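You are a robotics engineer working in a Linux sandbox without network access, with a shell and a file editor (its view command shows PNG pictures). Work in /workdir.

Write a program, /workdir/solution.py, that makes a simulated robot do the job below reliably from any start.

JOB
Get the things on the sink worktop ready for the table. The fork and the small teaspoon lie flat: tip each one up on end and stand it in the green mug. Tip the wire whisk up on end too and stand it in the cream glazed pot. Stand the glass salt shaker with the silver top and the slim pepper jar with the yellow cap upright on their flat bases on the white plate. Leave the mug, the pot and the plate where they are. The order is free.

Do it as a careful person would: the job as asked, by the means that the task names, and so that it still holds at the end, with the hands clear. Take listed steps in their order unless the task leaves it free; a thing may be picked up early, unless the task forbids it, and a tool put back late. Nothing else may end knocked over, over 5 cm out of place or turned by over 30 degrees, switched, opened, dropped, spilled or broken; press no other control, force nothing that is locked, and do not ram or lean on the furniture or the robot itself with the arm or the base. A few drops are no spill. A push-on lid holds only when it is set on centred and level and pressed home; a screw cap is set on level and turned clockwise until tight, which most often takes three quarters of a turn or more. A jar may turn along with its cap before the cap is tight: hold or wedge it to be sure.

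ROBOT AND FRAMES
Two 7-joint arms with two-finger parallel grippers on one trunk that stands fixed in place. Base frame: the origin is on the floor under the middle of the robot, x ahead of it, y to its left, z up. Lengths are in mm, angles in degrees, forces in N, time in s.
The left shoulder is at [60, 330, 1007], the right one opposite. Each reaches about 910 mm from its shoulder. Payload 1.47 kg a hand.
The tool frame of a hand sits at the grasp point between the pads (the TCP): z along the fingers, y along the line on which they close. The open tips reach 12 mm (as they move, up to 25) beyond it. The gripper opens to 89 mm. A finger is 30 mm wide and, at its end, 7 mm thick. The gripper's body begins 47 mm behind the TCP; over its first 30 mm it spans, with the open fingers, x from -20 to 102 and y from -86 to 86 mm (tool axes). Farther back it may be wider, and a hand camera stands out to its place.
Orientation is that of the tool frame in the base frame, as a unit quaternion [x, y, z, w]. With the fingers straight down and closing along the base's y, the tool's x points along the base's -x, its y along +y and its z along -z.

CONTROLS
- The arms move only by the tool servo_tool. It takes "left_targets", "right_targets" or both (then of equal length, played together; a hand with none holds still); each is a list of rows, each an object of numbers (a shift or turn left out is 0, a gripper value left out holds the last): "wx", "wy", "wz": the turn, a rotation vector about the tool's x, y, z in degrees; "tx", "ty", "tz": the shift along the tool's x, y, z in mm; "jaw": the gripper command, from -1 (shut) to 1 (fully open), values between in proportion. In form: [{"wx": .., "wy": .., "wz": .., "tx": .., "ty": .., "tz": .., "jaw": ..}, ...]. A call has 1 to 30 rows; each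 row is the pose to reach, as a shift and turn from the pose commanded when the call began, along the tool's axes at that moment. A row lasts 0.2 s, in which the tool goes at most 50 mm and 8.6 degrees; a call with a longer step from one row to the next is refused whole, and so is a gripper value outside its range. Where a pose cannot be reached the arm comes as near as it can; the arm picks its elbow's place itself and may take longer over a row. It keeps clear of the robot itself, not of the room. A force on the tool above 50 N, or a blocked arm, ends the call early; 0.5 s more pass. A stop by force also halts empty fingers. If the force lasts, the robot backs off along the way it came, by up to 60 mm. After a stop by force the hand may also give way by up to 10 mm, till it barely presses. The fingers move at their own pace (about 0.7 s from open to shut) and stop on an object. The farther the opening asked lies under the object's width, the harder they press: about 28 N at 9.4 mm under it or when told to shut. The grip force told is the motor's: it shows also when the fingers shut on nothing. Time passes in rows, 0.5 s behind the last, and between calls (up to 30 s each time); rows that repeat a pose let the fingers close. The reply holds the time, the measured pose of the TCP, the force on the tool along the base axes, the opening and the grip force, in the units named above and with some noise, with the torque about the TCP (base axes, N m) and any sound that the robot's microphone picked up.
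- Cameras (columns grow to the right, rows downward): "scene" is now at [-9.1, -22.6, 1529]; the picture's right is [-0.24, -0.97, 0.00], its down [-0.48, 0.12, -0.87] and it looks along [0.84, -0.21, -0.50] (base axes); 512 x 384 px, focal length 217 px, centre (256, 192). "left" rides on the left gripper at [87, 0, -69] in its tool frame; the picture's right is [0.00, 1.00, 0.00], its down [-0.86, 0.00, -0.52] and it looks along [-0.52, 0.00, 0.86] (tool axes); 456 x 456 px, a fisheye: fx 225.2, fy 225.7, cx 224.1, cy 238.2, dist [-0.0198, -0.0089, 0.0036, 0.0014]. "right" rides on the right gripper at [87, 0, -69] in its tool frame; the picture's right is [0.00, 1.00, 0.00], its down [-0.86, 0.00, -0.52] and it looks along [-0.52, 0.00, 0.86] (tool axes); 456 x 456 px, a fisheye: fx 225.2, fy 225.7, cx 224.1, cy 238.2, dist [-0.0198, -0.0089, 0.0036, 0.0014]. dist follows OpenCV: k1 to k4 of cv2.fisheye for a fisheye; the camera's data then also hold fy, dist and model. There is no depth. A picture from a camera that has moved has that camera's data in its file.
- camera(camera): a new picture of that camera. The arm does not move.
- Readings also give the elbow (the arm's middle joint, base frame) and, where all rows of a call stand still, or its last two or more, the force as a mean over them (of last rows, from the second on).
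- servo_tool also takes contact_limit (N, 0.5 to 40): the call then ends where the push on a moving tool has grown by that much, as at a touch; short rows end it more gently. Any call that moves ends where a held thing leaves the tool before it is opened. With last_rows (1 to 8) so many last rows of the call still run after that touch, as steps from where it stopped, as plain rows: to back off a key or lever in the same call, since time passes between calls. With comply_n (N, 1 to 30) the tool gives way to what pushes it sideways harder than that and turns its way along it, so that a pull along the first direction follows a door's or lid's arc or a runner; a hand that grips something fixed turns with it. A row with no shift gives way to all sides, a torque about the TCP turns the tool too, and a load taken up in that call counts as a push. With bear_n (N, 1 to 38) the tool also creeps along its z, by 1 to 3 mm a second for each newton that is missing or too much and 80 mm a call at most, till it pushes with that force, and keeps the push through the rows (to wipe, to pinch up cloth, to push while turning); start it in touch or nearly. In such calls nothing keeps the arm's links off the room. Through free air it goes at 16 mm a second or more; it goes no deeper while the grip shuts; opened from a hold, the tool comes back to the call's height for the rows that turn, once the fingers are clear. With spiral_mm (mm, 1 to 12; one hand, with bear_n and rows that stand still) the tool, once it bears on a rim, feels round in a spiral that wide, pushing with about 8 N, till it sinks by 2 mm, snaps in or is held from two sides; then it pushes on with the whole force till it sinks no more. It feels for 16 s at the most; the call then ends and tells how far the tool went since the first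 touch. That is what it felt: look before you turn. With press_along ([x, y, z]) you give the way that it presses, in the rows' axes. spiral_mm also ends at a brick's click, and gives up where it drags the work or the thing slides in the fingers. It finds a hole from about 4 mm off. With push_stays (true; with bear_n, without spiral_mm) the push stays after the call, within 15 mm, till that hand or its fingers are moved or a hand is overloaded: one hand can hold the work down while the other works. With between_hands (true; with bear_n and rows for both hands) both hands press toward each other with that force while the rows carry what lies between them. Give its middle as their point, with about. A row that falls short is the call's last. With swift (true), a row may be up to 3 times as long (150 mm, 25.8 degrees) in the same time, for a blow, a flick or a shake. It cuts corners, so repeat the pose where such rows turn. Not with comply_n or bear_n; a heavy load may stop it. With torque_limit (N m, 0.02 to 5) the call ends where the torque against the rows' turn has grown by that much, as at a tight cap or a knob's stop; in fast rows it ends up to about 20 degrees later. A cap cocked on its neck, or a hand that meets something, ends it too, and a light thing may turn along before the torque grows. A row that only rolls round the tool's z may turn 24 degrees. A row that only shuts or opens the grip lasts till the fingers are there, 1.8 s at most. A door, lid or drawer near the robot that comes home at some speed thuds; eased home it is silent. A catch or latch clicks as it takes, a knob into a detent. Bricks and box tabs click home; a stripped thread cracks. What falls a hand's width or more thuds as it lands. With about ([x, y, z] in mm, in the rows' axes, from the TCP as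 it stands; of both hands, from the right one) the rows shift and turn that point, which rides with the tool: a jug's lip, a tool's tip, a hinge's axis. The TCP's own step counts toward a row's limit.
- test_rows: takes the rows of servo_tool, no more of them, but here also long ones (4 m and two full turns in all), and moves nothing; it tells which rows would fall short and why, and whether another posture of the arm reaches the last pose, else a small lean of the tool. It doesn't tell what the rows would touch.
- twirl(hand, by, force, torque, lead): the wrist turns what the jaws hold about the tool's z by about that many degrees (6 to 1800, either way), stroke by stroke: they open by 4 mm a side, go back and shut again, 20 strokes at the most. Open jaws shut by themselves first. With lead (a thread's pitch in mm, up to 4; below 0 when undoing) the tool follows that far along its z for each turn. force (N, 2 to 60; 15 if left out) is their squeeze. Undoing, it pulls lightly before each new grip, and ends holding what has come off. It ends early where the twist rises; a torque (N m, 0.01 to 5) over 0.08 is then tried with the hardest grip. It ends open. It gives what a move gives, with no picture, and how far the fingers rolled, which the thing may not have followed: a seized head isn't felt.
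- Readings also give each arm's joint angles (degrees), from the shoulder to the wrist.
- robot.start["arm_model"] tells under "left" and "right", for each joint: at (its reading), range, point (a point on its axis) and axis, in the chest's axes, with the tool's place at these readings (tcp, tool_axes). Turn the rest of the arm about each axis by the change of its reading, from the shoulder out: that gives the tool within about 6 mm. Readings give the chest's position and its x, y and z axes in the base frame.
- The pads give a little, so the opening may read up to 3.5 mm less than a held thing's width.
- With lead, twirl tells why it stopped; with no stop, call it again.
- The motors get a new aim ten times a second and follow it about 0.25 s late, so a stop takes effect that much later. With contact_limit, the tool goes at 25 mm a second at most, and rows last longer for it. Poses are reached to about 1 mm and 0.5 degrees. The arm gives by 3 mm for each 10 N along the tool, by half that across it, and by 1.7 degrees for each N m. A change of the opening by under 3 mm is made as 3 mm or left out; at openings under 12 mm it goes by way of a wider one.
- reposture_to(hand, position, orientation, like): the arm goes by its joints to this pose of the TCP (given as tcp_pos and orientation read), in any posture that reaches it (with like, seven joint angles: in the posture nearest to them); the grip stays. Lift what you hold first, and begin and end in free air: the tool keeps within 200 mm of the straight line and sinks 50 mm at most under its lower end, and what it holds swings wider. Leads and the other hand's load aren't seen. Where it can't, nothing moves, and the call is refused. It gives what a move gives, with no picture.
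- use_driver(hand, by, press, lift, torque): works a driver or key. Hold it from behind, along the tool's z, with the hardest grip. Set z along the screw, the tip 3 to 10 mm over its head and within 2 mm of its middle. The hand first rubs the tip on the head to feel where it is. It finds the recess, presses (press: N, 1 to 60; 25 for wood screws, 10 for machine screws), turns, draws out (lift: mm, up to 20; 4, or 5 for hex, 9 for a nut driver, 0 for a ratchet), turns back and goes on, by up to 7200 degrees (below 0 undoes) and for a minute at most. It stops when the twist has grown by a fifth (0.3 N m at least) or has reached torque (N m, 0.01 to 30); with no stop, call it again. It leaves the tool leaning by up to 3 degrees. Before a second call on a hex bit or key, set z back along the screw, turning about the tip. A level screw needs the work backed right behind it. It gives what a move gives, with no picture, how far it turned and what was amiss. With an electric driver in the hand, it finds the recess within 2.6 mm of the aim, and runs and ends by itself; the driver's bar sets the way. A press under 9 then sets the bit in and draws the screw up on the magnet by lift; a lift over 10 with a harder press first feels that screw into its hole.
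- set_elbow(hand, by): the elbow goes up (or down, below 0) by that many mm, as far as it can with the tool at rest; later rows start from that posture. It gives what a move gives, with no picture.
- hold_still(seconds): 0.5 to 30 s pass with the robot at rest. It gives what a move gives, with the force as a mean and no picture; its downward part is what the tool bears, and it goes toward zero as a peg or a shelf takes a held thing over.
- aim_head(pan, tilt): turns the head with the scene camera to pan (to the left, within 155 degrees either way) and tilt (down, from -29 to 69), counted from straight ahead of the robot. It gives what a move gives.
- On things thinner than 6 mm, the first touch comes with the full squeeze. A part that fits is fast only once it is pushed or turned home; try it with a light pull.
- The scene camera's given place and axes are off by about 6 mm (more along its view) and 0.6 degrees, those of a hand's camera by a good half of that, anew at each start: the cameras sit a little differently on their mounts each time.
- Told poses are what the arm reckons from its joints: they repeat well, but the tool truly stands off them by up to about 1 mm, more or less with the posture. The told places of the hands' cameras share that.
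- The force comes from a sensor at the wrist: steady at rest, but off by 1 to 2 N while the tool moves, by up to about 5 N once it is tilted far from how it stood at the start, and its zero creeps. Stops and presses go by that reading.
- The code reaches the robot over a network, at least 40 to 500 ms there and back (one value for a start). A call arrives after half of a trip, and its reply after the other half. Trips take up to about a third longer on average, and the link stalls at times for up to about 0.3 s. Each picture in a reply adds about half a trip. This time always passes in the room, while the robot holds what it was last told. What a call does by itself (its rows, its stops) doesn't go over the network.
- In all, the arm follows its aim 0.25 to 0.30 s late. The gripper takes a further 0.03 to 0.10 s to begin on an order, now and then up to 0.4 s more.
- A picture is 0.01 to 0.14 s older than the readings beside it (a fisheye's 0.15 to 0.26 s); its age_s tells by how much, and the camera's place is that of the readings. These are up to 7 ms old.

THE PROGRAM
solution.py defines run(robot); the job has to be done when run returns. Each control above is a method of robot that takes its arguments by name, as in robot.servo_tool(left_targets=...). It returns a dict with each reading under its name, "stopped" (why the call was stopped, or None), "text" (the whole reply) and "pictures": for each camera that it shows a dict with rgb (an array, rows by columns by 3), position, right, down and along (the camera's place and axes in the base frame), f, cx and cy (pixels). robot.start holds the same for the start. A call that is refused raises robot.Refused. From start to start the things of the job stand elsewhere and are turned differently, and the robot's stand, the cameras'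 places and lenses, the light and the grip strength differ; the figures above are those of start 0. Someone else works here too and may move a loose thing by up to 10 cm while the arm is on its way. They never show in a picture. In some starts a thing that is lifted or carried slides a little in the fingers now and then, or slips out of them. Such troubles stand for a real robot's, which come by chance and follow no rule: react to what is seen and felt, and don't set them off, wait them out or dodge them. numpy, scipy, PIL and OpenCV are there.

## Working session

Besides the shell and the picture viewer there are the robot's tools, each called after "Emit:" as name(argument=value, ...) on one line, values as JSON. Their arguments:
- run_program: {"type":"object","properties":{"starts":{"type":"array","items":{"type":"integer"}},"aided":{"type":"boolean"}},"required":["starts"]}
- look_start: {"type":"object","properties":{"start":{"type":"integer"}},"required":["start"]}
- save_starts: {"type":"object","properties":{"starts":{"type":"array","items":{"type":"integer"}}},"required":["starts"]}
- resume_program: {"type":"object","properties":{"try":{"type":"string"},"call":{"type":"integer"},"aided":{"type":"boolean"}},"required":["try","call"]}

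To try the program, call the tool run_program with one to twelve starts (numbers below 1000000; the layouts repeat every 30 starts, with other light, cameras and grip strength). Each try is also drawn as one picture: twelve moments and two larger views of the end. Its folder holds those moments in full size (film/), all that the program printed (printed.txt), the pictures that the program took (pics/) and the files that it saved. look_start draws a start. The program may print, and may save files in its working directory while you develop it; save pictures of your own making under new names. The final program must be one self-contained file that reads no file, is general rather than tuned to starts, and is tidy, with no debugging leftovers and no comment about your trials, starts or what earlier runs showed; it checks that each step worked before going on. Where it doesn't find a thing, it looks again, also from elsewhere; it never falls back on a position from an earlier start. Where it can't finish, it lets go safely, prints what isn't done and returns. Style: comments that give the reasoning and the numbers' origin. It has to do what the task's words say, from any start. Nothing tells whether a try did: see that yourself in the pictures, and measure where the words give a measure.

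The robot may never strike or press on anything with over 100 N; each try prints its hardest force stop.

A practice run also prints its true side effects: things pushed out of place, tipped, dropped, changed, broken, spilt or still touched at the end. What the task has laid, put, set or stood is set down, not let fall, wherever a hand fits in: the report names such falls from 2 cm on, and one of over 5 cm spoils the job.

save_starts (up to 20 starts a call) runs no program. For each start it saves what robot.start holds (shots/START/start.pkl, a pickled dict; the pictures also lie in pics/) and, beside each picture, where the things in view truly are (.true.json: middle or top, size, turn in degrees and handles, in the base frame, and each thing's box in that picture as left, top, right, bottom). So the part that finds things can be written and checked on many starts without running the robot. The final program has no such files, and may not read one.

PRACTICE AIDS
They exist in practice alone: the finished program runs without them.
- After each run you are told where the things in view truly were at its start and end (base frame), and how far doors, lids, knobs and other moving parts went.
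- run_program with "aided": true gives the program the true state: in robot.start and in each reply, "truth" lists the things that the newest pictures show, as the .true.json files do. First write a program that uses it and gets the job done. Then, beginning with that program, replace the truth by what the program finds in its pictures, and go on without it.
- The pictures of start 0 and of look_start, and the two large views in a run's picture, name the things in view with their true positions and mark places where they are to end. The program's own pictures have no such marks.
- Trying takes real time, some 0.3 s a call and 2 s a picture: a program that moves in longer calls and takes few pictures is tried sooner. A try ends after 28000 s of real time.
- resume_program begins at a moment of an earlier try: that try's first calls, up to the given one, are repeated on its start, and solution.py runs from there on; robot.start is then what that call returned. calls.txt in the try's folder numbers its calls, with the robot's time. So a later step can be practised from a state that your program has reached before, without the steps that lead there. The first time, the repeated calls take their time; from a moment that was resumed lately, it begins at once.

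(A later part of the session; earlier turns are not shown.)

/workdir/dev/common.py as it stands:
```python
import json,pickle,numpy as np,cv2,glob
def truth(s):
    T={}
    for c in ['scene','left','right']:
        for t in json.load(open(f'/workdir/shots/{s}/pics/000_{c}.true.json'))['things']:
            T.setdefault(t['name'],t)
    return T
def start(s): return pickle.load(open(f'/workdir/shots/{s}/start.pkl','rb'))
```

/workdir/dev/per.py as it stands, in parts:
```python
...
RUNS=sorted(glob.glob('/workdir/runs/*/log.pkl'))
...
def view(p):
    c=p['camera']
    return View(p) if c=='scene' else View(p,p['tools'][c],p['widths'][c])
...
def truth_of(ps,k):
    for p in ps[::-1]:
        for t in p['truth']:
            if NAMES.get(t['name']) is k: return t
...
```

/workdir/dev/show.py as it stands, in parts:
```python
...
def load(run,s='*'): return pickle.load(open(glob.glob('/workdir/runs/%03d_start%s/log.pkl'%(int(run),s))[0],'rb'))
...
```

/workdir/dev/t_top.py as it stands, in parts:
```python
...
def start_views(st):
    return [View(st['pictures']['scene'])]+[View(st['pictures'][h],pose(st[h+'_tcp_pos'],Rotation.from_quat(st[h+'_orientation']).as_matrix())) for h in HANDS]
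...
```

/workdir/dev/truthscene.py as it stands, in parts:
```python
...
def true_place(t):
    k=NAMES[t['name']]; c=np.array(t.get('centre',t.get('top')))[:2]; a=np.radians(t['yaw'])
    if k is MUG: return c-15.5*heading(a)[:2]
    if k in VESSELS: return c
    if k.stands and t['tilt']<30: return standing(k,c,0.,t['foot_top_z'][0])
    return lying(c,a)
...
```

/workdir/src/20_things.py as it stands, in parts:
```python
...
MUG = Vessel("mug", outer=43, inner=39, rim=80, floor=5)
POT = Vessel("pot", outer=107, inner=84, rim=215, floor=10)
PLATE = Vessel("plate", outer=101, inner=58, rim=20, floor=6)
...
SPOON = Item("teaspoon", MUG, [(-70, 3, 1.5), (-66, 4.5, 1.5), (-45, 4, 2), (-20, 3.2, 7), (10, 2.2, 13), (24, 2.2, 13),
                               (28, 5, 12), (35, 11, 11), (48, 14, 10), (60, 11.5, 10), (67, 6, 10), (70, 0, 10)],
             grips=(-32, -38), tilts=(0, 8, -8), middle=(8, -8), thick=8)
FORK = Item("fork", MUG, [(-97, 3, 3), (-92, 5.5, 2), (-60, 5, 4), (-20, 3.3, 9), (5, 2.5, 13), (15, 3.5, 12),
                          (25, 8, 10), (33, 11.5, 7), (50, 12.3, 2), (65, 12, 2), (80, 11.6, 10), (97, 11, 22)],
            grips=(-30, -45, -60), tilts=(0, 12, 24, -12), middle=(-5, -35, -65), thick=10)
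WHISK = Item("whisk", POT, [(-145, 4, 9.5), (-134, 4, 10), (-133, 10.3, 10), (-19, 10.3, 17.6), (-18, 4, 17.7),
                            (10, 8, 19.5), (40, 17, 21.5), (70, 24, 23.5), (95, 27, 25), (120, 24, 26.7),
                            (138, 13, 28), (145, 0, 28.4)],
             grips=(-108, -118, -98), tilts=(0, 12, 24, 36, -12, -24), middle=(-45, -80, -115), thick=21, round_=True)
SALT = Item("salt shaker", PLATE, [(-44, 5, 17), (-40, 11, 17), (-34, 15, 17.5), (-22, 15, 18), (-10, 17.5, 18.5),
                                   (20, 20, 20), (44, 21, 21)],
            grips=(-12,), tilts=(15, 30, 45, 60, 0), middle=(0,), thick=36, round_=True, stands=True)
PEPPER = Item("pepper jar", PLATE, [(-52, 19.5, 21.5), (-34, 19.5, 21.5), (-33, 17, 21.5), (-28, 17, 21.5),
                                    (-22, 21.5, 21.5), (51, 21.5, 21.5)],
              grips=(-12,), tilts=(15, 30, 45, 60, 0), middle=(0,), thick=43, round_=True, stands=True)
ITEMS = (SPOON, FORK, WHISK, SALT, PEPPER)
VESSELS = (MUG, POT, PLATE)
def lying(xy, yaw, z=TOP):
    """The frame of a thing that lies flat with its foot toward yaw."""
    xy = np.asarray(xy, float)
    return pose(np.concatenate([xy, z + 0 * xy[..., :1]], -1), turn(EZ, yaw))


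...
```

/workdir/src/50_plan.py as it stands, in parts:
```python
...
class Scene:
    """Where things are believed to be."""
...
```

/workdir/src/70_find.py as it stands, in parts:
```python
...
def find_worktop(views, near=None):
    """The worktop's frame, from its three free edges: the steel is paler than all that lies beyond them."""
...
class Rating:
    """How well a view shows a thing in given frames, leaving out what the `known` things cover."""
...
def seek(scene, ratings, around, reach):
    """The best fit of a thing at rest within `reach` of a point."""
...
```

```bash
cd /workdir; cat src/80_job.py; cat dev/eyes_truth.py dev/truthscene.py dev/guard.py dev/build.py dev/per.py dev/t_ves.py dev/t_in.py dev/t_top.py
```

```text
# --------------------------------------------------------------------------- the job

EMPTY = 1.2     # shut jaws read 0; a teaspoon that has rolled onto its edge still reads 2 mm


class Job:
    def __init__(self, robot):
        self.rig = Rig(robot)
        self.scene = Scene(find_worktop(self.rig), self.rig.arms)
        self.busy = None      # the hand that is away from its parking place

    # ---- moving with empty hands

    def go(self, hand, goal, width=OPEN):
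        """Takes one arm to a posture, with the other one parked."""
        if self.busy not in (None, hand):
            self.park(self.busy)
        self.busy = hand
        self.move(hand, goal, width)

    def move(self, hand, goal, width):
        rig = self.rig
        if rig.width(hand) > width + 5:
            rig.jaws(hand, width)
        body = self.scene.body(hand, rig.width(hand), other=rig.joints(other_hand(hand)))
        way = find_route(body, rig.joints(hand), goal)
        if way is None:
            raise Setback(f"no clear way for the {hand} arm")
        rig.travel(hand, body, way)
        if rig.width(hand) < width - 5:
            rig.jaws(hand, width)

    def park(self, hand):
        self.move(hand, self.scene.parked[hand], OPEN)
        self.busy = None

    def withdraw(self, hand):
        """Lifts the hand straight out from among the things, as far as the arm can."""
        body = self.scene.body(hand, self.rig.width(hand))
        for rise in (HOVER, HOVER / 2, HOVER / 4):
            goal = shifted(self.rig.tool(hand), rise * EZ)
            if body.can_follow(self.rig.joints(hand), goal) is not None:
                self.rig.line(hand, goal)
                return

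    # ---- looking

    def snap(self, hand):
        self.rig.rest()      # a hand's picture is a quarter of a second old
        return self.rig.picture(hand)

    def look(self, point, distance, slant=0.0, earlier=(), target=None):
        """A picture of a point from whichever hand sees it best."""
        choices = []
        for hand in HANDS:
            found = viewpoints(self.scene, hand, self.rig.joints(hand), point, distance, slant, earlier, target)
            choices += [(cost + 0.7 * (hand != self.busy), hand, q) for cost, q in found]
        for _, hand, q in sorted(choices, key=lambda choice: choice[0])[:3]:
            try:
                self.go(hand, q)
                return self.snap(hand)
            except Setback as setback:
                print(setback)
        raise Setback("no view to be had")

    def survey(self):
        scene = self.scene
        spots = scene.spot([150, 150, 450, 450], [160, 460, 460, 160])
        pictures = [self.look(spot, 360) for spot in spots[np.argsort(-spots[:, 1].round(-2), kind="stable")]]
        for vessel in VESSELS:
            scene.vessels[vessel] = find_vessel(vessel, pictures, scene)
        for item in ITEMS:
            scene.items[item] = find_item(item, pictures, scene)

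    def locate(self, item):
        scene = self.scene
        for _ in range(2):
            point = carried(scene.items[item], item.balls[:, :3]).mean(0)
            pictures = [self.look(point, 230, np.radians(30), target=[item])]
            if not item.round:
                pictures.append(self.look(point, 230, np.radians(40), pictures, target=[item]))
            frame = find_item(item, pictures, scene)
            if frame is None:
                frame = find_item(item, [self.look(point, 420)], scene)
            if frame is None:
                raise Setback(f"the {item.name} is not to be seen")
            off = gap_between(frame, scene.items[item])[0]
            scene.items[item] = frame
            if off < 60:
                return

    # ---- taking and setting down

    def take(self, item, plan):
        """Shuts the hand on the thing; returns the tool poses that carry it to over its place."""
        rig, scene, hand, visit = self.rig, self.scene, plan.hand, plan.take
        self.go(hand, visit.q, opening_for(item))
        for width in (OPEN, 70.0):
            if width > rig.width(hand) + 5 and scene.body(hand, width).hand_clearance(visit.above) > 5:
                rig.jaws(hand, width)
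        frame = find_item(item, [self.snap(hand)], scene, near=scene.items[item])
        if frame is None:
            raise Setback(f"the {item.name} is no longer there")
        scene.items[item] = frame
        if is_upright(item, frame):
            frame = shifted(visit.frame, foot_of(item, frame) - foot_of(item, visit.frame))
        tool = frame @ plan.grip
        off, turned = gap_between(tool, visit.tool)
        if off > 20 or turned > 12 or visit.body.hand_clearance(tool, touching=True) < 1:
            raise Setback(f"the {item.name} has moved")
        q = visit.body.can_follow(rig.joints(hand), shifted(tool, HOVER * EZ), tool)
        carry = None if q is None else plan_carry(scene, item, plan.grip, frame, q, plan.put)
        if carry is None:
            raise Setback(f"the arm cannot carry the {item.name} from this posture")
        rig.jaws(hand, opening_for(item))
        rig.line(hand, shifted(tool, HOVER * EZ))
        if rig.line(hand, shifted(tool, (0 if item.round else 7) * EZ), touch=6):
            raise Setback(f"the fingers met something over the {item.name}")
        if not item.round:
            stopped = rig.line(hand, shifted(tool, -4 * EZ), step=2, touch=4)
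            print('  touch', bool(stopped), (rig.tool(hand) - tool)[:3, 3].round(1))
            rig.line(hand, shifted(rig.tool(hand), -0.7 * EZ))
        if not item.stands: spy(self, item, 'before', hand)
        rig.jaws(hand, 0)
        print('  shut', rig.width(hand), rig.now[hand + '_finger_force'], 'planned centre in tool', carried(np.linalg.inv(plan.grip), np.array([[0, 0, item.profile[:, 2].max() / (1 if item.round else 2)]])))
        if not max(EMPTY, (item.thick - 6) * item.round) < rig.width(hand) < item.thick + 5:
            rig.jaws(hand, opening_for(item))
            raise Setback(f"the fingers did not get the {item.name}")
        if item.stands: spy(self, item, 'shut', hand)
        return carry[1]

    def lost(self, item, plan):
        """Raises a Setback if the thing has left the hand, and notes where to look for it."""
        if self.rig.width(plan.hand) < EMPTY:
            frame = self.rig.tool(plan.hand) @ np.linalg.inv(plan.grip)
            xy = carried(frame, item.balls[:, :3]).mean(0)[:2]
            self.scene.items[item] = standing(item, xy) if item.stands else lying(xy, np.arctan2(frame[1, 0], frame[0, 0]))
            print('  LOST at', frame[:3, 3], 'rise', frame[2, 3] - TOP)
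            raise Setback(f"the {item.name} slipped out")

    def put(self, item, plan, way):
        rig, scene, hand, visit = self.rig, self.scene, plan.hand, plan.put
        t0 = rig.now['clock']
        stopped = rig.glide(hand, way, step=CARRY_STEP)
        print('  carried', stopped, round(rig.now['clock'] - t0, 1), 's; w', rig.width(hand), 'max rise', (way[:, 2, 3].max() - way[0, 2, 3]).round())
        if stopped:
            rig.rest()
            spy(self, item, 'stopped', hand)
            self.lost(item, plan)
            rig.glide(hand, way[np.argmin(np.linalg.norm(way[:, :3, 3] - rig.tool(hand)[:3, 3], axis=1)):], step=CARRY_STEP)
        spy(self, item, 'above', hand)
        self.lost(item, plan)
        by_touch = item.stands or plan.vessel is None
        stopped = rig.line(hand, shifted(visit.tool, 10 * by_touch * EZ), touch=4)
        if by_touch and not stopped:
            stopped = rig.line(hand, shifted(visit.tool, -10 * EZ), step=2, touch=3)
        print('  lowered', stopped, (rig.tool(hand) - visit.tool)[:3, 3].round(1), rig.force(hand))
        if stopped and not by_touch: spy(self, item, 'down', hand)
        self.lost(item, plan)
        rig.jaws(hand, release_for(item))
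        stopped = rig.line(hand, shifted(rig.tool(hand), visit.away[:3, 3] - visit.tool[:3, 3]), step=10)
        if stopped: print('  away', stopped)
        scene.items[item] = visit.frame
        if plan.vessel:
            scene.placed.add(item)

    def handle(self, item):
        scene = self.scene
        TAG[0] = 'close ' + item.name
        self.locate(item)
        TAG[0] = 'hover ' + item.name
        plan = plan_transfer(scene, item) or plan_relay(scene, item)
        if plan is None:
            raise Setback(f"no way to move the {item.name}")
        print('==', item.name, plan.hand, 'relay' if plan.vessel is None else '', 't', self.rig.now['clock'], 'at', scene.items[item][:3, 3], 'up', (plan.put.frame[:3, :3] @ item.up) * 100, 'tool z', plan.put.tool[:3, 2] * 100)
        try:
            self.put(item, plan, self.take(item, plan))
        except Setback as setback:
            self.withdraw(plan.hand)
            if 'slipped' not in str(setback) or np.linalg.norm(scene.items[item][:2, 3] - scene.vessels[item.vessel]) > item.vessel.outer + 40:
                raise
            print('  slipped near vessel')
            scene.items[item] = plan.put.frame
            scene.placed.add(item)
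        if plan.vessel:
            TAG[0] = 'check ' + item.name
            vessel = item.vessel
            pictures = []
            for _ in range(2):
                pictures.append(self.look(np.r_[scene.vessels[vessel], vessel.rim], 260, np.radians(35), pictures, target=[vessel, *scene.placed]))
            xy = find_vessel(vessel, pictures, scene)
            if xy is not None:
                scene.vessels[vessel] = xy
            if find_placed(item, pictures, scene) is None:
                scene.placed.discard(item)
                raise Setback("not placed")

    def do(self):
        for hand in HANDS[::-1]:
            self.park(hand)
        TAG[0] = 'parked'
        for c in ('left', 'right'):
            self.snap(c)
        TAG[0] = 'survey'
        self.survey()
        for _ in range(2):
            for item in ITEMS:
                for _ in range(3):
                    if item in self.scene.placed:
                        break
                    try:
                        self.handle(item)
                    except Setback as setback:
                        print('SETBACK', setback)
                        if 'no way' in str(setback) or 'not to be seen' in str(setback):
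                            break
        self.park(self.busy)
        TAG[0] = 'end'
        for c in ('left', 'right', 'scene'):
            self.snap(c)


def run(robot):
    np.set_printoptions(precision=1, suppress=True)
    Job(robot).do()
# ---- development only: the truth stands in for perception
import pickle
LOG=[]
_pic=Rig.picture
def _picture(self,camera):
    r=self.robot.camera(camera=camera); p=dict(r['pictures'][camera]); p['truth']=r.get('truth')
    p['joints']={h:self.joints(h) for h in HANDS}; p['widths']={h:self.width(h) for h in HANDS}; p['tools']={h:self.tool(h) for h in HANDS}; p['camera']=camera; p['tag']=TAG[0]; p['clock']=self.now['clock']
    LOG.append(p); return p
Rig.picture=_picture
TAG=['']
def _seen(thing,pictures):
    for p in pictures[::-1]:
        for t in p['truth']:
            if NAMES.get(t['name']) is thing: return t
def find_worktop(rig):
    T={t['name']:t for t in rig.robot.start['truth']}
    pot=T['glazed plant pot']['centre']
    if pot[1]>0:
        return true_worktop([455,-492] if pot[1]<150 else [452,-286])
    return true_worktop(None)
def find_vessel(vessel,pictures,scene,near=None):
    t=_seen(vessel,pictures); return None if t is None else true_place(t)
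def find_item(item,pictures,scene,near=None):
    t=_seen(item,pictures)
    if t is None or ((t['foot_top_z'][0]>TOP+3 or t['tilt']>30) and not item.stands) or t['foot_top_z'][0]<800: return None
    if item.stands and t['tilt']>30: print('  TOPPLED',t); return None
    return true_place(t)
def find_placed(item,pictures,scene):
    t=_seen(item,pictures); print('  placed?',t and (t['centre'],t['tilt'],t['yaw']))
    if t is None or np.linalg.norm(t['centre'][:2]-scene.vessels[item.vessel])>item.vessel.inner+15: return None
    if item.stands: return true_place(t) if t['tilt']<10 else None
    return scene.items[item] if t['tilt']>35 else None
def spy(job,item,tag,hand):
    TAG[0]=tag+' '+item.name
    t=_seen(item,[job.rig.picture(hand)])
    tool=job.rig.tool(hand)
    if t: print('  spy',tag,'centre in tool',(tool[:3,:3].T@(t['centre']-tool[:3,3])).round(1),'tilt',t['tilt'],'yaw',t['yaw'],t['foot_top_z'],'w',job.rig.width(hand),'F',job.rig.force(hand))
    TAG[0]=''
_run=run
def run(robot):
    try: _run(robot)
    finally: pickle.dump((dict(robot.start),LOG),open('log.pkl','wb'))
NAMES={'teaspoon':SPOON,'fork':FORK,'whisk':WHISK,'salt shaker':SALT,'spice jar':PEPPER,'enamel mug':MUG,'glazed plant pot':POT,'side plate':PLATE}
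CORNER={0:([455,-492],0),3:([450,-285],0),6:([458,-288],0)}
def true_place(t):
    k=NAMES[t['name']]; c=np.array(t.get('centre',t.get('top')))[:2]; a=np.radians(t['yaw'])
    if k is MUG: return c-15.5*heading(a)[:2]
    if k in VESSELS: return c
    if k.stands and t['tilt']<30: return standing(k,c,0.,t['foot_top_z'][0])
    return lying(c,a)
def true_worktop(front):
    return pose([*front,TOP],np.eye(3)) if front else pose([335,180,TOP],turn(EZ,-np.pi/2))
def true_scene(truth,front,arms):
    sc=Scene(true_worktop(front),arms)
    for t in truth:
        if t['name'] in NAMES:
            k=NAMES[t['name']]; (sc.vessels if k in VESSELS else sc.items)[k]=true_place(t)
    return sc
# ---- development only: end a run that takes too long
import signal as _signal, threading as _threading, os as _os, time as _time, sys as _sys
_guarded=run
def run(robot):
    def stop():
        print('GUARD: out of time'); _sys.stdout.flush(); _os._exit(3)
    t=_threading.Timer(1500,stop); t.daemon=True; t.start()
    try: _guarded(robot)
    finally: t.cancel()
import sys,lib
src=lib.source(sys.argv[1])
for f in sys.argv[2:]+(['guard.py'] if sys.argv[2:] else []): src+=open('/workdir/dev/'+f).read()
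open('/workdir/solution.py','w').write(src)
compile(src,'solution.py','exec')
import lib,pickle,glob,re,time,sys
from show import sheet
exec(lib.source('79')); exec(open('/workdir/dev/truthscene.py').read())
RUNS=sorted(glob.glob('/workdir/runs/*/log.pkl'))
def log(name): return pickle.load(open([r for r in RUNS if re.search(name,r)][-1],'rb'))
def view(p):
    c=p['camera']
    return View(p) if c=='scene' else View(p,p['tools'][c],p['widths'][c])
np.set_printoptions(precision=2,suppress=True,linewidth=150)
def front(st):
    T={t['name']:t for t in st['truth']}
    pot=T['glazed plant pot']['centre']
    return ([455,-492] if pot[1]<150 else [452,-286]) if pot[1]>0 else None
def truth_of(ps,k):
    for p in ps[::-1]:
        for t in p['truth']:
            if NAMES.get(t['name']) is k: return t
def params(k,t):
    tr=true_place(t)
    if k in VESSELS: return tr,(lambda v:lying(v,0.)),np.array([1.,1])
    if k.stands: return foot_of(k,tr)[:2],(lambda v:standing(k,v,0.,t['foot_top_z'][0])),np.array([1.,1])
    return np.r_[tr[:2,3],np.arctan2(tr[1,0],tr[0,0])],(lambda v:lying(v[:,:2],v[:,2])),np.array([1,1,.012])
def crop(v,outline,frame,size=300,mode='both',dots=True):
    pts,j=outline.rows(5); w,sh=outline.trace(pts,np.float32(frame[None]),np.float32(v.eye)); uv=v.project(w[0][sh[0]])
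    c=(uv.min(0)+uv.max(0))/2; h=np.ptp(uv,axis=0).max()/2*1.15+8; k=size/2/h
    M=np.array([[k,0,size/2-k*c[0]],[0,k,size/2-k*c[1]]])
    a=cv2.warpAffine(np.clip(v.rgb,0,255).astype('u1'),M,(size,size),flags=cv2.INTER_CUBIC)
    b=cv2.warpAffine(np.dstack([(255-255*v.edges.max(-1)-30*~v.free).astype('u1')]*3),M,(size,size),flags=cv2.INTER_NEAREST)
    for q in (uv-c)*k+size/2:
        cv2.circle(b,tuple(q.round().astype(int).tolist()),1,(255,0,0),-1)
        if mode=='rgb': cv2.circle(a,tuple(q.round().astype(int).tolist()),1,(255,0,0),-1)
    return [a] if mode=='rgb' else [a,b]

def mean(v,k,fr,tol=2.,free=None):
    e,s,w=match(v,v.free if free is None else free,OUTLINES[k],fr,tol); return e/np.maximum(w,1),s/np.maximum(w,1),w
from per import *
from t_top import start_views
for r in RUNS[int(sys.argv[1])::2]:
    if '009' in r: continue
    st,L=pickle.load(open(r,'rb')); W0=find_worktop(start_views(st))[0]
    ps=[p for p in L if p['tag']=='survey'][:4]; vs=[view(p) for p in ps]
    W,q=find_worktop(vs,W0); print(r[14:-8],W0[:2,3],W[:2,3],'%.2f'%q)
    sc=Scene(W,{}); known={}
    for k in (POT,MUG,PLATE,PEPPER,WHISK,SALT,FORK,SPOON):
        t=time.time(); f=seek(sc,[Rating(sc,k,v,known) for v in vs],W[:2,3],2000); known[k]=f.frame; tr=truth_of(ps,k)
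        if k in VESSELS: sc.vessels[k]=f.frame[:2,3]
        v=values_of(k,f.frame); e=v-params(k,tr)[0] if len(v)==len(params(k,tr)[0]) else v
        if len(e)==3: e[2]=np.degrees((e[2]+np.pi)%(2*np.pi)-np.pi)
        t=time.time()-t
        f2=seek(sc,[Rating(sc,k,v,{**known,**{o:(true_place(truth_of(ps,o))) for o in ITEMS}}) for v in vs],W[:2,3],2000)
        print('   %-12s tot %.2f q %.2f seen %.1f  false %.2f %.2f  %.1fs'%(k.name,f.total,f.quality,f.seen,f2.total,f2.quality,t),e.round())
from per import *
from t_top import start_views
ims=[];lab=[]
for r in RUNS:
    if '009' in r or '013' in r: continue
    st,L=pickle.load(open(r,'rb')); sc=Scene(find_worktop(start_views(st))[0],{}); frames={}
    for k in (SPOON,FORK,WHISK):
        ps=[p for p in L if p['tag']=='check '+k.name][-2:]
        if len(ps)<2: continue
        vs=[view(p) for p in ps]; V=k.vessel
        f=Fit(sc,[Rating(sc,V,v,{}) for v in vs],true_place(truth_of(ps,V))); sc.vessels[V]=f.frame[:2,3]
        known={}
        for j in ([WHISK] if k is WHISK else [FORK,SPOON]):
            t=time.time(); fr,q=seek_inside(sc,j,vs,known); tr=truth_of(ps,j)
            inside=tr is not None and np.linalg.norm(tr['centre'][:2]-sc.vessels[V])<V.inner+15
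            c=carried(fr,OUTLINES[j].middle[None])[0]
            print(r[14:-8],'after',k.name,'vq %.2f'%f.quality,j.name,'IN ' if inside else 'out','%.2f'%q,(c-tr['centre']).round() if inside else '','%.1fs'%(time.time()-t))
            if inside: known[j]=fr
            for v in vs: ims+=crop(v,Sunk(j,sc.vessels[V]),fr,mode='rgb'); lab.append('%s %s %.2f %d'%(r.split('start')[-1][:-8],j.name[:5],q,inside))
        fr,q=seek_inside(sc,j,vs,known); print('      again %.2f'%q)
sheet(ims,'/workdir/pics/a.png',10,192,lab)
from per import *
from common import start
def start_views(st):
    return [View(st['pictures']['scene'])]+[View(st['pictures'][h],pose(st[h+'_tcp_pos'],Rotation.from_quat(st[h+'_orientation']).as_matrix())) for h in HANDS]
if __name__=='__main__':
  ims=[];lab=[]
  for s in range(30):
    st=start(s); vs=start_views(st); t=time.time(); W,q=find_worktop(vs)
    print(s,W[:2,3],'%.1f'%np.degrees(np.arctan2(W[1,0],W[0,0])),'%.2f %.1fs'%(q,time.time()-t))
    v=vs[1]; im=np.clip(v.rgb,0,255).astype('u1')
    P=np.vstack([np.c_[np.zeros(30),np.linspace(0,1100,30)],np.c_[np.full(30,610),np.linspace(0,1100,30)],np.c_[np.linspace(0,610,20),np.zeros(20)],np.c_[np.linspace(0,610,20),np.full(20,630)]])
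    for u in v.project(carried(W,np.c_[P,0*P[:,0]])): cv2.circle(im,tuple(u.round().astype(int).tolist()),2,(255,0,0),-1)
    ims.append(im[60:420,80:440]); lab.append(str(s))
  sheet(ims,'/workdir/pics/a.png',6,320,lab)
```

```bash
cd /workdir; ls runs; ls runs/018_start96; cat runs/018_start96/printed.txt | head -80; cat dev/sh2.py dev/show.py dev/lib.py
```

```text
002_start1
004_start1
005_start1
006_start0
007_start23
008_start1
009_start1
010_start25
011_start23
012_start23
013_start0
013_start13
013_start4
014_start4
015_start2
016_start5
017_start4
018_start103
018_start108
018_start116
018_start119
018_start96
018_start97
calls.txt
film
film.png
log.pkl
pics
printed.txt
solution.py
== teaspoon right  t 30.9 at [510. -52. 910.] up [-8.9 33.  94. ] tool z [-24.4  91.2 -33. ]
  touch True [ 0.9 -0.1  0.1]
  spy before centre in tool [-37.9  -0.8  17.8] tilt 0 yaw -90.0 [910.0, 924.0] w 34.0 F [-0.1  0.   2.1]
  shut 8.8 21.8 planned centre in tool [[-38.    0.   18.2]]
  carried None 4.3 s; w 8.8 max rise 160.0
  spy above centre in tool [-38.1   0.3  18. ] tilt 70 yaw -76.0 [999.0, 1135.0] w 8.8 F [-1.2 -1.2 -1.1]
  lowered None [-0.1  0.5 -0.3] [-0.9 -1.7 -0.9]
  placed? ([536.0, 268.0, 979.0], 69, -75.0)
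== fork right  t 91.0 at [565. -52. 910.] up [-8.9 33.  94. ] tool z [-25.3  94.3 -21.8]
  touch True [ 0.4  0.1 -0.2]
  spy before centre in tool [-30.2  -0.4  13.6] tilt 0 yaw -90.0 [910.0, 932.0] w 35.6 F [ 0.  -0.1  1.8]
  shut 10.0 21.2 planned centre in tool [[-30.    0.   13.8]]
  carried None 4.5 s; w 10.0 max rise 187.0
  spy above centre in tool [-31.3  -0.7  15. ] tilt 78 yaw -75.0 [1012.0, 1207.0] w 10.0 F [-0.9 -1.6 -1.3]
  lowered stopped in row 6 (right hand): the force on the tool changed by as much as was asked; the commanded pose now lies on the row's line, as far along as the tool got [-0.4  0.5 26.5] [-1.1 -1.8 -0.8]
  spy down centre in tool [-30.2   0.1  12.1] tilt 75 yaw -74.0 [936.0, 1131.0] w 9.6 F [-1.1 -1.8 -0.8]
  placed? ([541.0, 267.0, 991.0], 57, -79.0)
== whisk left  t 145.1 at [628. -48. 910.] up [-34.2   0.   94. ] tool z [85.4 49.5 15.8]
  spy before centre in tool [-107.2   -0.5   25.9] tilt 0 yaw -91.0 [910.0, 963.0] w 47.2 F [ 0.1 -0.7  0.2]
  shut 20.8 20.8 planned centre in tool [[-107.8    0.    25.2]]
  carried None 7.5 s; w 20.8 max rise 438.0
  spy above centre in tool [-108.     1.3   26.9] tilt 111 yaw 6.0 [1129.0, 1423.0] w 20.8 F [ 2.4 -0.4  1.9]
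  lowered None [-0.3 -0.   1.9] [ 1.4 -0.9  5.1]
  placed? ([885.0, 231.0, 1035.0], 129, 7.0)
== salt shaker left  t 215.1 at [ 563.  -197.   954.9] up [  0.  -0. 100.] tool z [ 58.7 -49.2 -64.3]
  shut 38.0 20.6 planned centre in tool [[-8.   0.  19.7]]
  spy shut centre in tool [-9.1 -0.1 17.8] tilt 0 yaw 155.0 [910.0, 998.0] w 38.0 F [ 1.5 -1.1  1.2]
  carried None 4.5 s; w 38.0 max rise 20.0
  spy above centre in tool [-9.3 -0.2 18.1] tilt 0 yaw -169.0 [955.0, 1044.0] w 38.0 F [ 1.4 -0.6  0.3]
  lowered stopped in row 8 (left hand): the force on the tool changed by as much as was asked; the commanded pose now lies on the row's line, as far along as the tool got [ 0.3  0.4 -0. ] [ 1.6 -0.6  1.9]
  placed? ([850.0, -2.0, 960.0], 0, -170.0)
== pepper jar right  t 264.0 at [ 865.5 -146.   961. ] up [  0.  -0. 100.] tool z [ 76.6  -0.  -64.3]
  shut 42.8 21.1 planned centre in tool [[ 9.2  0.  17.4]]
  spy shut centre in tool [10.1  0.3 18.3] tilt 0 yaw 48.0 [910.0, 1010.0] w 42.8 F [ 0.2  0.3 -0.3]
  carried None 3.1 s; w 42.8 max rise 20.0
  spy above centre in tool [10.   0.1 17.9] tilt 0 yaw 63.0 [957.0, 1058.0] w 42.8 F [ 1.   0.2 -1.6]
  lowered stopped in row 8 (right hand): the force on the tool changed by as much as was asked; the commanded pose now lies on the row's line, as far along as the tool got [0.2 0.2 0.7] [0.7 0.3 0. ]
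  placed? ([790.0, -2.0, 966.0], 0, 63.0)
import pickle,glob,re,sys
from show import sheet
ims=[];lab=[]
for r in sorted(glob.glob('/workdir/runs/*/log.pkl')):
    if not re.search(sys.argv[1],r): continue
    st,L=pickle.load(open(r,'rb'))
    for i,p in enumerate(L):
        if re.search(sys.argv[2],'%d %s %s'%(i,p['camera'],p['tag'])): ims.append(p['rgb']); lab.append('%s %d %s %s'%(r.split('start')[-1][:-8],i,p['camera'][0],p['tag']))
c=int(sys.argv[3]) if len(sys.argv)>3 else 6
sheet(ims,'/workdir/pics/a.png',c,min(456,1920//c),lab); print(len(ims))
import pickle,numpy as np,cv2,sys,re,glob
def load(run,s='*'): return pickle.load(open(glob.glob('/workdir/runs/%03d_start%s/log.pkl'%(int(run),s))[0],'rb'))
def sheet(ims,path,cols=3,size=456,labels=None):
    out=[]
    for i,im in enumerate(ims):
        im=cv2.resize(np.ascontiguousarray(im),(size,size),interpolation=cv2.INTER_CUBIC if im.shape[0]<size else cv2.INTER_AREA)
        if labels: cv2.putText(im,labels[i],(3,14),0,.45,(255,0,255),1)
        out.append(im)
    while len(out)%cols: out.append(0*out[0])
    cv2.imwrite(path,np.vstack([np.hstack(out[i:i+cols]) for i in range(0,len(out),cols)])[...,::-1])
if __name__=='__main__':
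    st,L=load(*sys.argv[1].split('_')); sel=[(i,p) for i,p in enumerate(L) if re.search(sys.argv[2],'%d %s %s'%(i,p['camera'],p['tag']))]
    sheet([p['rgb'] for i,p in sel],'/workdir/pics/a.png',int(sys.argv[3]) if len(sys.argv)>3 else 3,int(sys.argv[4]) if len(sys.argv)>4 else 456,['%d %s %s'%(i,p['camera'],p['tag']) for i,p in sel]); print(len(sel))
import glob
def source(upto='99'):
    return ''.join(open(f).read() for f in sorted(glob.glob('/workdir/src/*.py')) if f.split('/')[-1][:2]<=upto)
```

View /workdir/start0/pics/000_scene.png

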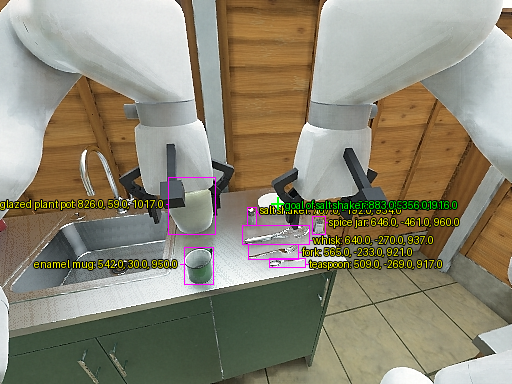

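```bash
cd /workdir; for r in runs/013* runs/017* runs/018*; do echo "#### $r"; grep -A7 -E "^== (pepper|salt)" $r/printed.txt | grep -E "==|shut |carried|above|stopped cent|LOST|lowered|SETB" | cut -c1-170; grep -B6 -A3 -E "LOST" $r/printed.txt | cut -c1-220; done | head -220
```

```text
#### runs/013_start0
== salt shaker right  t 234.0 up [  0.  -0. 100.] tool z [ 76.6  -0.  -64.3]
shut 37.4 27.9 [ 0.6 -0.1  0.1]
  spy above centre in tool [-12.1  -2.1  21.1] tilt 0 yaw -34.0 [957.0, 1045.0] w 37.1 F [ 0.6 -0.3 -0.9]
== pepper jar right  t 274.2 up [  0.  -0. 100.] tool z [ 53.9 -19.6 -81.9]
shut 42.7 28.0 [0.5 0.  0.1]
  spy above centre in tool [ 7.3  1.3 20.6] tilt 0 yaw 39.0 [961.0, 1061.0] w 42.7 F [ 0.3 -0.5 -1.3]
#### runs/013_start13
== salt shaker right  t 254.6 up [ -0.  -0. 100.] tool z [ 17.1  29.6 -94. ]
shut 37.7 21.2 [-0.4 -0.1 -0.3]
  spy above centre in tool [ 4.2  0.3 21.8] tilt 0 yaw -13.0 [961.0, 1049.0] w 37.7 F [-0.3  0.3 -1.5]
== pepper jar right  t 298.2 up [ -0.   0. 100.] tool z [  -0.    0. -100.]
shut 42.0 20.5 [-0.6  0.  -0.3]
  spy above centre in tool [-0.1  0.5 22.9] tilt 0 yaw -37.0 [961.0, 1061.0] w 42.0 F [-0.1  0.2 -1.6]
#### runs/013_start4
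== salt shaker right  t 272.5 up [ -0.  -0. 100.] tool z [   0.    0. -100.]
shut 37.0 27.8 [-0.3 -0.2 -0.3]
  spy above centre in tool [-1.   1.  22.8] tilt 0 yaw -64.0 [961.0, 1049.0] w 37.0 F [-0.1 -0.1 -1.4]
== pepper jar right  t 328.6 up [  0.  -0. 100.] tool z [  5.9 -33.7 -94. ]
shut 42.2 27.8 [-1.7 -0.6 -0.4]
  spy above centre in tool [ 4.8 -0.4 21.8] tilt 0 yaw 122.0 [960.0, 1061.0] w 42.2 F [-1.6 -0.5 -1.5]
#### runs/017_start4
== salt shaker right  t 248.2 at [ 405.  -217.   954.9] up [  0.   0. 100.] tool z [ -5.9 -33.7 -94. ]
  shut 37.6 27.6 planned centre in tool [[ 6.   0.  21.1]]
  spy shut centre in tool [ 4.3 -1.2 21.4] tilt 0 yaw -49.0 [910.0, 998.0] w 37.6 F [-1.6 -0.4  0.3]
  carried None 3.9 s; w 37.6 max rise 20.0
  spy above centre in tool [ 4.7 -0.4 20.7] tilt 0 yaw -59.0 [958.0, 1046.0] w 37.6 F [-1.7 -0.3 -1.2]
  lowered stopped in row 9 (right hand): the force on the tool changed by as much as was asked; the commanded pose now lies on the row's line, as far along as the tool go
== pepper jar left  t 291.9 at [ 399.5 -373.   961. ] up [  0.  -0. 100.] tool z [ 43.9 -36.9 -81.9]
  shut 42.2 27.3 planned centre in tool [[ 6.9  0.  19.5]]
  spy shut centre in tool [ 8.3 -0.  20.5] tilt 0 yaw 97.0 [910.0, 1010.0] w 42.2 F [ 0.3  0.1 -0.1]
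  carried None 3.6 s; w 42.2 max rise 20.0
  spy above centre in tool [ 8.  -0.5 20.3] tilt 1 yaw 102.0 [957.0, 1057.0] w 42.2 F [ 0.   0.2 -1.9]
  lowered stopped in row 9 (left hand): the force on the tool changed by as much as was asked; the commanded pose now lies on the row's line, as far along as the tool got
  shut 8.9 27.7 planned centre in tool [[-38.    0.   18.2]]
  spy shut centre in tool [-37.2  -0.5  18.1] tilt 1 yaw -84.0 [910.0, 924.0] w 8.9 F [-1.2  0.   4. ]
  carried None 8.1 s; w 8.9 max rise 160.0
  spy above centre in tool [-37.2   1.   18.5] tilt 71 yaw 179.0 [1003.0, 1140.0] w 8.9 F [ 0.3  0.1 -0.4]
  lowered stopped in row 4 (left hand): the held thing left the tool; the commanded pose is now the measured one [-0.4  0.2 32.3] [-0.1  0.1  0. ]
  spy down centre in tool [-91.1  14.5   6.2] tilt 50 yaw 111.0 [908.0, 1025.0] w 0.0 F [-0.1  0.1  0. ]
  LOST at [ 888.    70.5 1010.1] rise 100.10161955805665
SETBACK the teaspoon slipped out
SETBACK no way to move the teaspoon
== fork left  t 125.7 at [515.  94. 910.] up [33.   8.9 94. ] tool z [ 94.3  25.3 -21.8]
#### runs/018_start103
== salt shaker right  t 258.3 at [402.  -64.  954.9] up [  0.  -0. 100.] tool z [  -0.    0. -100.]
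  shut 37.6 28.1 planned centre in tool [[ 2.   0.  22.5]]
  spy shut centre in tool [ 0.5  0.6 22.4] tilt 0 yaw 46.0 [910.0, 998.0] w 37.6 F [ 0.1  0.2 -0.2]
  carried None 4.4 s; w 37.6 max rise 20.0
  spy above centre in tool [ 0.3 -0.1 22.3] tilt 1 yaw 26.0 [956.0, 1045.0] w 37.6 F [-0.1  0.1 -1.6]
  lowered stopped in row 8 (right hand): the force on the tool changed by as much as was asked; the commanded pose now lies on the row's line, as far along as the tool go
== pepper jar right  t 303.1 at [ 446.5 -310.   961. ] up [ -0.   0. 100.] tool z [  -0.    0. -100.]
  shut 42.0 27.7 planned centre in tool [[ 0.  -0.  21.7]]
  spy shut centre in tool [-0.   0.1 22.4] tilt 0 yaw -77.0 [910.0, 1010.0] w 42.0 F [-0.2  0.5 -0.2]
  carried None 3.8 s; w 42.0 max rise 20.0
  spy above centre in tool [-0.4  0.3 23.8] tilt 0 yaw -68.0 [957.0, 1057.0] w 42.0 F [-0.1  0.2 -1.4]
  lowered stopped in row 8 (right hand): the force on the tool changed by as much as was asked; the commanded pose now lies on the row's line, as far along as the tool go
SETBACK the teaspoon is not to be seen
== teaspoon left  t 48.5 at [531. 144. 910.] up [33.  -8.9 94. ] tool z [ 91.2 -24.4 -33. ]
  touch True [ 0.3 -0.2 -0.1]
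  spy before centre in tool [-38.4  -0.5  17.7] tilt 0 yaw -166.0 [910.0, 924.0] w 33.6 F [0.1 0.1 1.4]
  shut 8.8 28.0 planned centre in tool [[-38.    0.   18.2]]
  carried stopped in row 13 (left hand): the held thing left the tool; the commanded pose is now the measured one 3.4 s; w 0.0 max rise 160.0
  spy stopped centre in tool [-107.2   16.7   69.9] tilt 155 yaw -108.0 [895.0, 935.0] w 0.0 F [ 1.   2.4 -1.6]
  LOST at [800.4 109.  996.5] rise 86.50537893363662
SETBACK the teaspoon slipped out
SETBACK the teaspoon is not to be seen
== fork left  t 107.0 at [619.  85. 910.] up [33.  -8.9 94. ] tool z [ 94.3 -25.3 -21.8]
#### runs/018_start108
== salt shaker right  t 217.7 at [ 383.  -292.   954.9] up [  0.  -0. 100.] tool z [  -0.    0. -100.]
  shut 37.2 20.5 planned centre in tool [[ 2.   0.  22.5]]
  spy shut centre in tool [-0.1 -0.5 22.5] tilt 0 yaw 10.0 [910.0, 998.0] w 37.2 F [-0.1 -0.5 -0.1]
  carried None 3.5 s; w 36.7 max rise 20.0
  spy above centre in tool [-0.6 -0.9 23.7] tilt 0 yaw 35.0 [955.0, 1044.0] w 36.7 F [-0.2  0.2 -0.6]
  lowered stopped in row 8 (right hand): the force on the tool changed by as much as was asked; the commanded pose now lies on the row's line, as far along as the tool go
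== pepper jar right  t 259.9 at [359.5 -94.  961. ] up [ -0.   0. 100.] tool z [  -0.    0. -100.]
  shut 42.7 20.2 planned centre in tool [[ 0.  -0.  21.7]]
  spy shut centre in tool [ 0.1 -0.5 22.5] tilt 0 yaw -174.0 [910.0, 1010.0] w 42.7 F [-0.1  0.   0.2]
  carried None 3.3 s; w 38.4 max rise 20.0
  spy above centre in tool [-21.1  -1.   51.5] tilt 8 yaw 156.0 [926.0, 1032.0] w 38.4 F [-0.5  0.4 -0.8]
  lowered stopped in row 2 (right hand): the force on the tool changed by as much as was asked; the commanded pose now lies on the row's line, as far along as the tool go
#### runs/018_start116
== salt shaker right  t 284.1 at [ 424.  -199.   954.9] up [ -0.   0. 100.] tool z [ 10.  -56.5 -81.9]
  shut 38.0 27.6 planned centre in tool [[ 8.6  0.  19.2]]
  spy shut centre in tool [ 7.9 -0.4 19.6] tilt 0 yaw -149.0 [910.0, 998.0] w 38.0 F [0.4 0.3 1.6]
  carried None 3.9 s; w 38.0 max rise 20.0
  spy above centre in tool [ 6.6 -2.4 21.5] tilt 0 yaw -154.0 [957.0, 1045.0] w 38.0 F [0.4 0.7 0.9]
  lowered stopped in row 7 (right hand): the force on the tool changed by as much as was asked; the commanded pose now lies on the row's line, as far along as the tool go
== pepper jar right  t 329.0 at [ 412.5 -328.   961. ] up [  0.  -0. 100.] tool z [ 26.2 -22.  -94. ]
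  shut 41.6 28.1 planned centre in tool [[ 4.1  0.  20.9]]
  spy shut centre in tool [ 4.1 -1.1 22.6] tilt 0 yaw -106.0 [910.0, 1010.0] w 41.6 F [0.2 0.7 1.4]
  carried None 3.2 s; w 41.6 max rise 20.0
  spy above centre in tool [ 3.5 -2.8 22.7] tilt 0 yaw -86.0 [957.0, 1057.0] w 41.6 F [ 0.4  0.6 -1.7]
  lowered stopped in row 8 (right hand): the force on the tool changed by as much as was asked; the commanded pose now lies on the row's line, as far along as the tool go
#### runs/018_start119
== salt shaker right  t 227.3 at [ 416.  -225.   954.9] up [  0.   0. 100.] tool z [-28.7 -49.7 -81.9]
  shut 37.5 28.1 planned centre in tool [[ 8.6  0.  19.2]]
  spy shut centre in tool [ 7.1 -0.1 19.8] tilt 0 yaw -118.0 [910.0, 998.0] w 37.5 F [ 0.6 -0.9 -1.1]
  carried None 3.4 s; w 37.5 max rise 20.0
  spy above centre in tool [ 7.3  0.2 19.1] tilt 1 yaw -88.0 [957.0, 1045.0] w 37.5 F [ 0.  -0.4 -2.4]
  lowered stopped in row 8 (right hand): the force on the tool changed by as much as was asked; the commanded pose now lies on the row's line, as far along as the tool go
== pepper jar right  t 270.1 at [ 388.5 -395.   961. ] up [  0.  -0. 100.] tool z [ 17.1 -29.6 -94. ]
  shut 42.1 27.6 planned centre in tool [[ 4.1  0.  20.9]]
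  spy shut centre in tool [ 4.   0.4 22.8] tilt 0 yaw 18.0 [910.0, 1010.0] w 42.1 F [ 0.  -0.2 -0.4]
  carried None 3.1 s; w 42.1 max rise 20.0
  spy above centre in tool [ 4.7  0.8 23.8] tilt 0 yaw 47.0 [956.0, 1056.0] w 42.1 F [ 0.3  0.  -1.4]
  lowered stopped in row 7 (right hand): the force on the tool changed by as much as was asked; the commanded pose now lies on the row's line, as far along as the tool go
#### runs/018_start96
== salt shaker left  t 215.1 at [ 563.  -197.   954.9] up [  0.  -0. 100.] tool z [ 58.7 -49.2 -64.3]
  shut 38.0 20.6 planned centre in tool [[-8.   0.  19.7]]
  spy shut centre in tool [-9.1 -0.1 17.8] tilt 0 yaw 155.0 [910.0, 998.0] w 38.0 F [ 1.5 -1.1  1.2]
  carried None 4.5 s; w 38.0 max rise 20.0
  spy above centre in tool [-9.3 -0.2 18.1] tilt 0 yaw -169.0 [955.0, 1044.0] w 38.0 F [ 1.4 -0.6  0.3]
  lowered stopped in row 8 (left hand): the force on the tool changed by as much as was asked; the commanded pose now lies on the row's line, as far along as the tool got
== pepper jar right  t 264.0 at [ 865.5 -146.   961. ] up [  0.  -0. 100.] tool z [ 76.6  -0.  -64.3]
  shut 42.8 21.1 planned centre in tool [[ 9.2  0.  17.4]]
  spy shut centre in tool [10.1  0.3 18.3] tilt 0 yaw 48.0 [910.0, 1010.0] w 42.8 F [ 0.2  0.3 -0.3]
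  carried None 3.1 s; w 42.8 max rise 20.0
  spy above centre in tool [10.   0.1 17.9] tilt 0 yaw 63.0 [957.0, 1058.0] w 42.8 F [ 1.   0.2 -1.6]
  lowered stopped in row 8 (right hand): the force on the tool changed by as much as was asked; the commanded pose now lies on the row's line, as far along as the tool go
#### runs/018_start97
== salt shaker right  t 282.1 at [ 405.  -157.   954.9] up [  0.   0. 100.] tool z [  -0.   -0. -100.]
  shut 37.7 20.9 planned centre in tool [[ 2.   0.  22.5]]
  spy shut centre in tool [ 0.7 -0.4 22.5] tilt 0 yaw -40.0 [910.0, 998.0] w 37.7 F [ 0.3  0.5 -0.1]
  carried None 3.8 s; w 37.7 max rise 20.0
  spy above centre in tool [ 0.1 -0.  22.8] tilt 1 yaw -66.0 [958.0, 1046.0] w 37.7 F [ 0.1  0.3 -1.2]
  lowered stopped in row 8 (right hand): the force on the tool changed by as much as was asked; the commanded pose now lies on the row's line, as far along as the tool go
== pepper jar right  t 325.2 at [ 456.5 -405.   961. ] up [  0.  -0. 100.] tool z [ 26.2 -22.  -94. ]
  shut 42.7 20.4 planned centre in tool [[ 4.1  0.  20.9]]
  spy shut centre in tool [ 5.2  0.2 21.1] tilt 0 yaw -79.0 [910.0, 1010.0] w 42.7 F [0.8 0.1 0. ]
  carried None 2.9 s; w 40.3 max rise 20.0
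  spy above centre in tool [-0.3 -5.3 53.3] tilt 8 yaw -44.0 [928.0, 1035.0] w 40.3 F [-0.3 -0.5  2.1]
  lowered stopped in row 2 (right hand): the force on the tool changed by as much as was asked; the commanded pose now lies on the row's line, as far along as the tool go
SETBACK not placed
== teaspoon right  t 71.5 at [468. 128. 910.] up [-17.1  29.6  94. ] tool z [ 51.3  84.4 -15.9]
  touch True [0.2 0.3 0.2]
  spy before centre in tool [-38.   -0.7  18. ] tilt 0 yaw -30.0 [910.0, 924.0] w 33.1 F [-0.4 -0.2  1.8]
  shut 8.9 20.8 planned centre in tool [[-38.    0.   18.2]]
  carried stopped in row 8 (right hand): the held thing left the tool; the commanded pose is now the measured one 2.1 s; w 0.0 max rise 144.0
  spy stopped centre in tool [ 7.8 21.5 34. ] tilt 18 yaw 13.0 [906.0, 929.0] w 0.0 F [ 0.   0.1 -0.2]
  LOST at [569.7  91.4 926.4] rise 16.38742875138098
SETBACK the teaspoon slipped out
== teaspoon left  t 105.9 at [550. 138. 910.] up [ 17.1 -29.6  94. ] tool z [ 47.2 -81.7 -33. ]
  touch True [ 0.5 -0.6  0.2]
```

```bash
cd /workdir/dev; cat > t_conf.py <<'EOF'
from per import *
from t_top import start_views
pairs=[(FORK,SPOON),(SPOON,FORK),(FORK,WHISK),(WHISK,FORK),(SPOON,WHISK),(PEPPER,SALT),(SALT,PEPPER),(MUG,PEPPER),(MUG,POT),(POT,PLATE),(PLATE,POT)]
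res={p:[] for p in pairs}
for r in RUNS:
    if '009' in r: continue
    st,L=pickle.load(open(r,'rb')); sc=Scene(find_worktop(start_views(st))[0],{})
    for a,b in pairs:
        ps=[p for p in L if p['tag']=='close '+b.name][:1] if b in ITEMS else [p for p in L if p['tag']=='survey'][:4]
        if not ps or truth_of(ps,b) is None: continue
        vs=[view(p) for p in ps]; tb=true_place(truth_of(ps,b)); xy=tb if b in VESSELS else tb[:2,3]
        known={o:(lying(true_place(truth_of(ps,o)),0.) if o in VESSELS else true_place(truth_of(ps,o))) for o in ITEMS+VESSELS if o is not b and truth_of(ps,o) and (o in VESSELS or truth_of(ps,o)['tilt']<20)}
        q=[seek(sc,[Rating(sc,k,v,known) for v in vs],xy,80).quality for k in (a,b)]
        res[a,b].append(q)
for (a,b),q in res.items(): print(a.name,'on',b.name,'\n  ',np.array(q).T[0],'\n  ',np.array(q).T[1])
EOF
time python3 t_conf.py
```

```text
fork on teaspoon 
   [0.02 0.05 0.04 0.05 0.05 0.13 0.05 0.09 0.09 0.09] 
   [0.25 0.29 0.18 0.27 0.32 0.4  0.33 0.25 0.35 0.24]
teaspoon on fork 
   [0.23 0.4  0.28 0.3  0.38 0.28 0.34 0.18 0.33 0.19] 
   [0.29 0.45 0.31 0.33 0.38 0.29 0.3  0.21 0.23 0.15]
fork on whisk 
   [0.17 0.21 0.2  0.2  0.17 0.2  0.19 0.17 0.19 0.19] 
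   [0.26 0.28 0.3  0.26 0.21 0.2  0.22 0.23 0.2  0.22]
whisk on fork 
   [-0.01  0.11  0.06  0.08  0.1   0.07  0.06  0.01  0.06  0.07] 
   [0.29 0.45 0.31 0.33 0.38 0.29 0.3  0.21 0.23 0.15]
teaspoon on whisk 
   [0.16 0.21 0.15 0.16 0.17 0.2  0.17 0.16 0.19 0.2 ] 
   [0.26 0.28 0.3  0.26 0.21 0.2  0.22 0.23 0.2  0.22]
pepper jar on salt shaker 
   [-0.05  0.05  0.08  0.02 -0.1  -0.02 -0.01 -0.04 -0.05  0.01] 
   [0.23 0.27 0.23 0.2  0.19 0.34 0.28 0.38 0.41 0.26]
salt shaker on pepper jar 
   [ 0.13 -0.01  0.07  0.03  0.08  0.07  0.09  0.04  0.04  0.02] 
   [0.35 0.43 0.34 0.25 0.35 0.35 0.43 0.32 0.44 0.35]
mug on pepper jar 
   [-0.09 -0.1  -0.03 -0.05 -0.05 -0.06  0.01 -0.04 -0.05 -0.09] 
   [0.35 0.43 0.34 0.25 0.35 0.35 0.43 0.32 0.44 0.35]
mug on pot 
   [ 0.    0.    0.    0.    0.    0.   -0.05  0.   -0.01 -0.07] 
   [0.28 0.1  0.14 0.14 0.1  0.16 0.09 0.19 0.2  0.16]
pot on plate 
   [-0.03 -0.04 -0.04 -0.02 -0.04 -0.04  0.    0.   -0.04 -0.03] 
   [0.44 0.64 0.43 0.43 0.65 0.61 0.55 0.49 0.65 0.57]
plate on pot 
   [ 0.05 -0.04  0.01 -0.02 -0.07 -0.06 -0.    0.04 -0.06 -0.04] 
   [0.28 0.1  0.14 0.14 0.1  0.16 0.09 0.19 0.2  0.16]
real	1m35.477s
user	1m36.437s
sys	0m1.293s
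```

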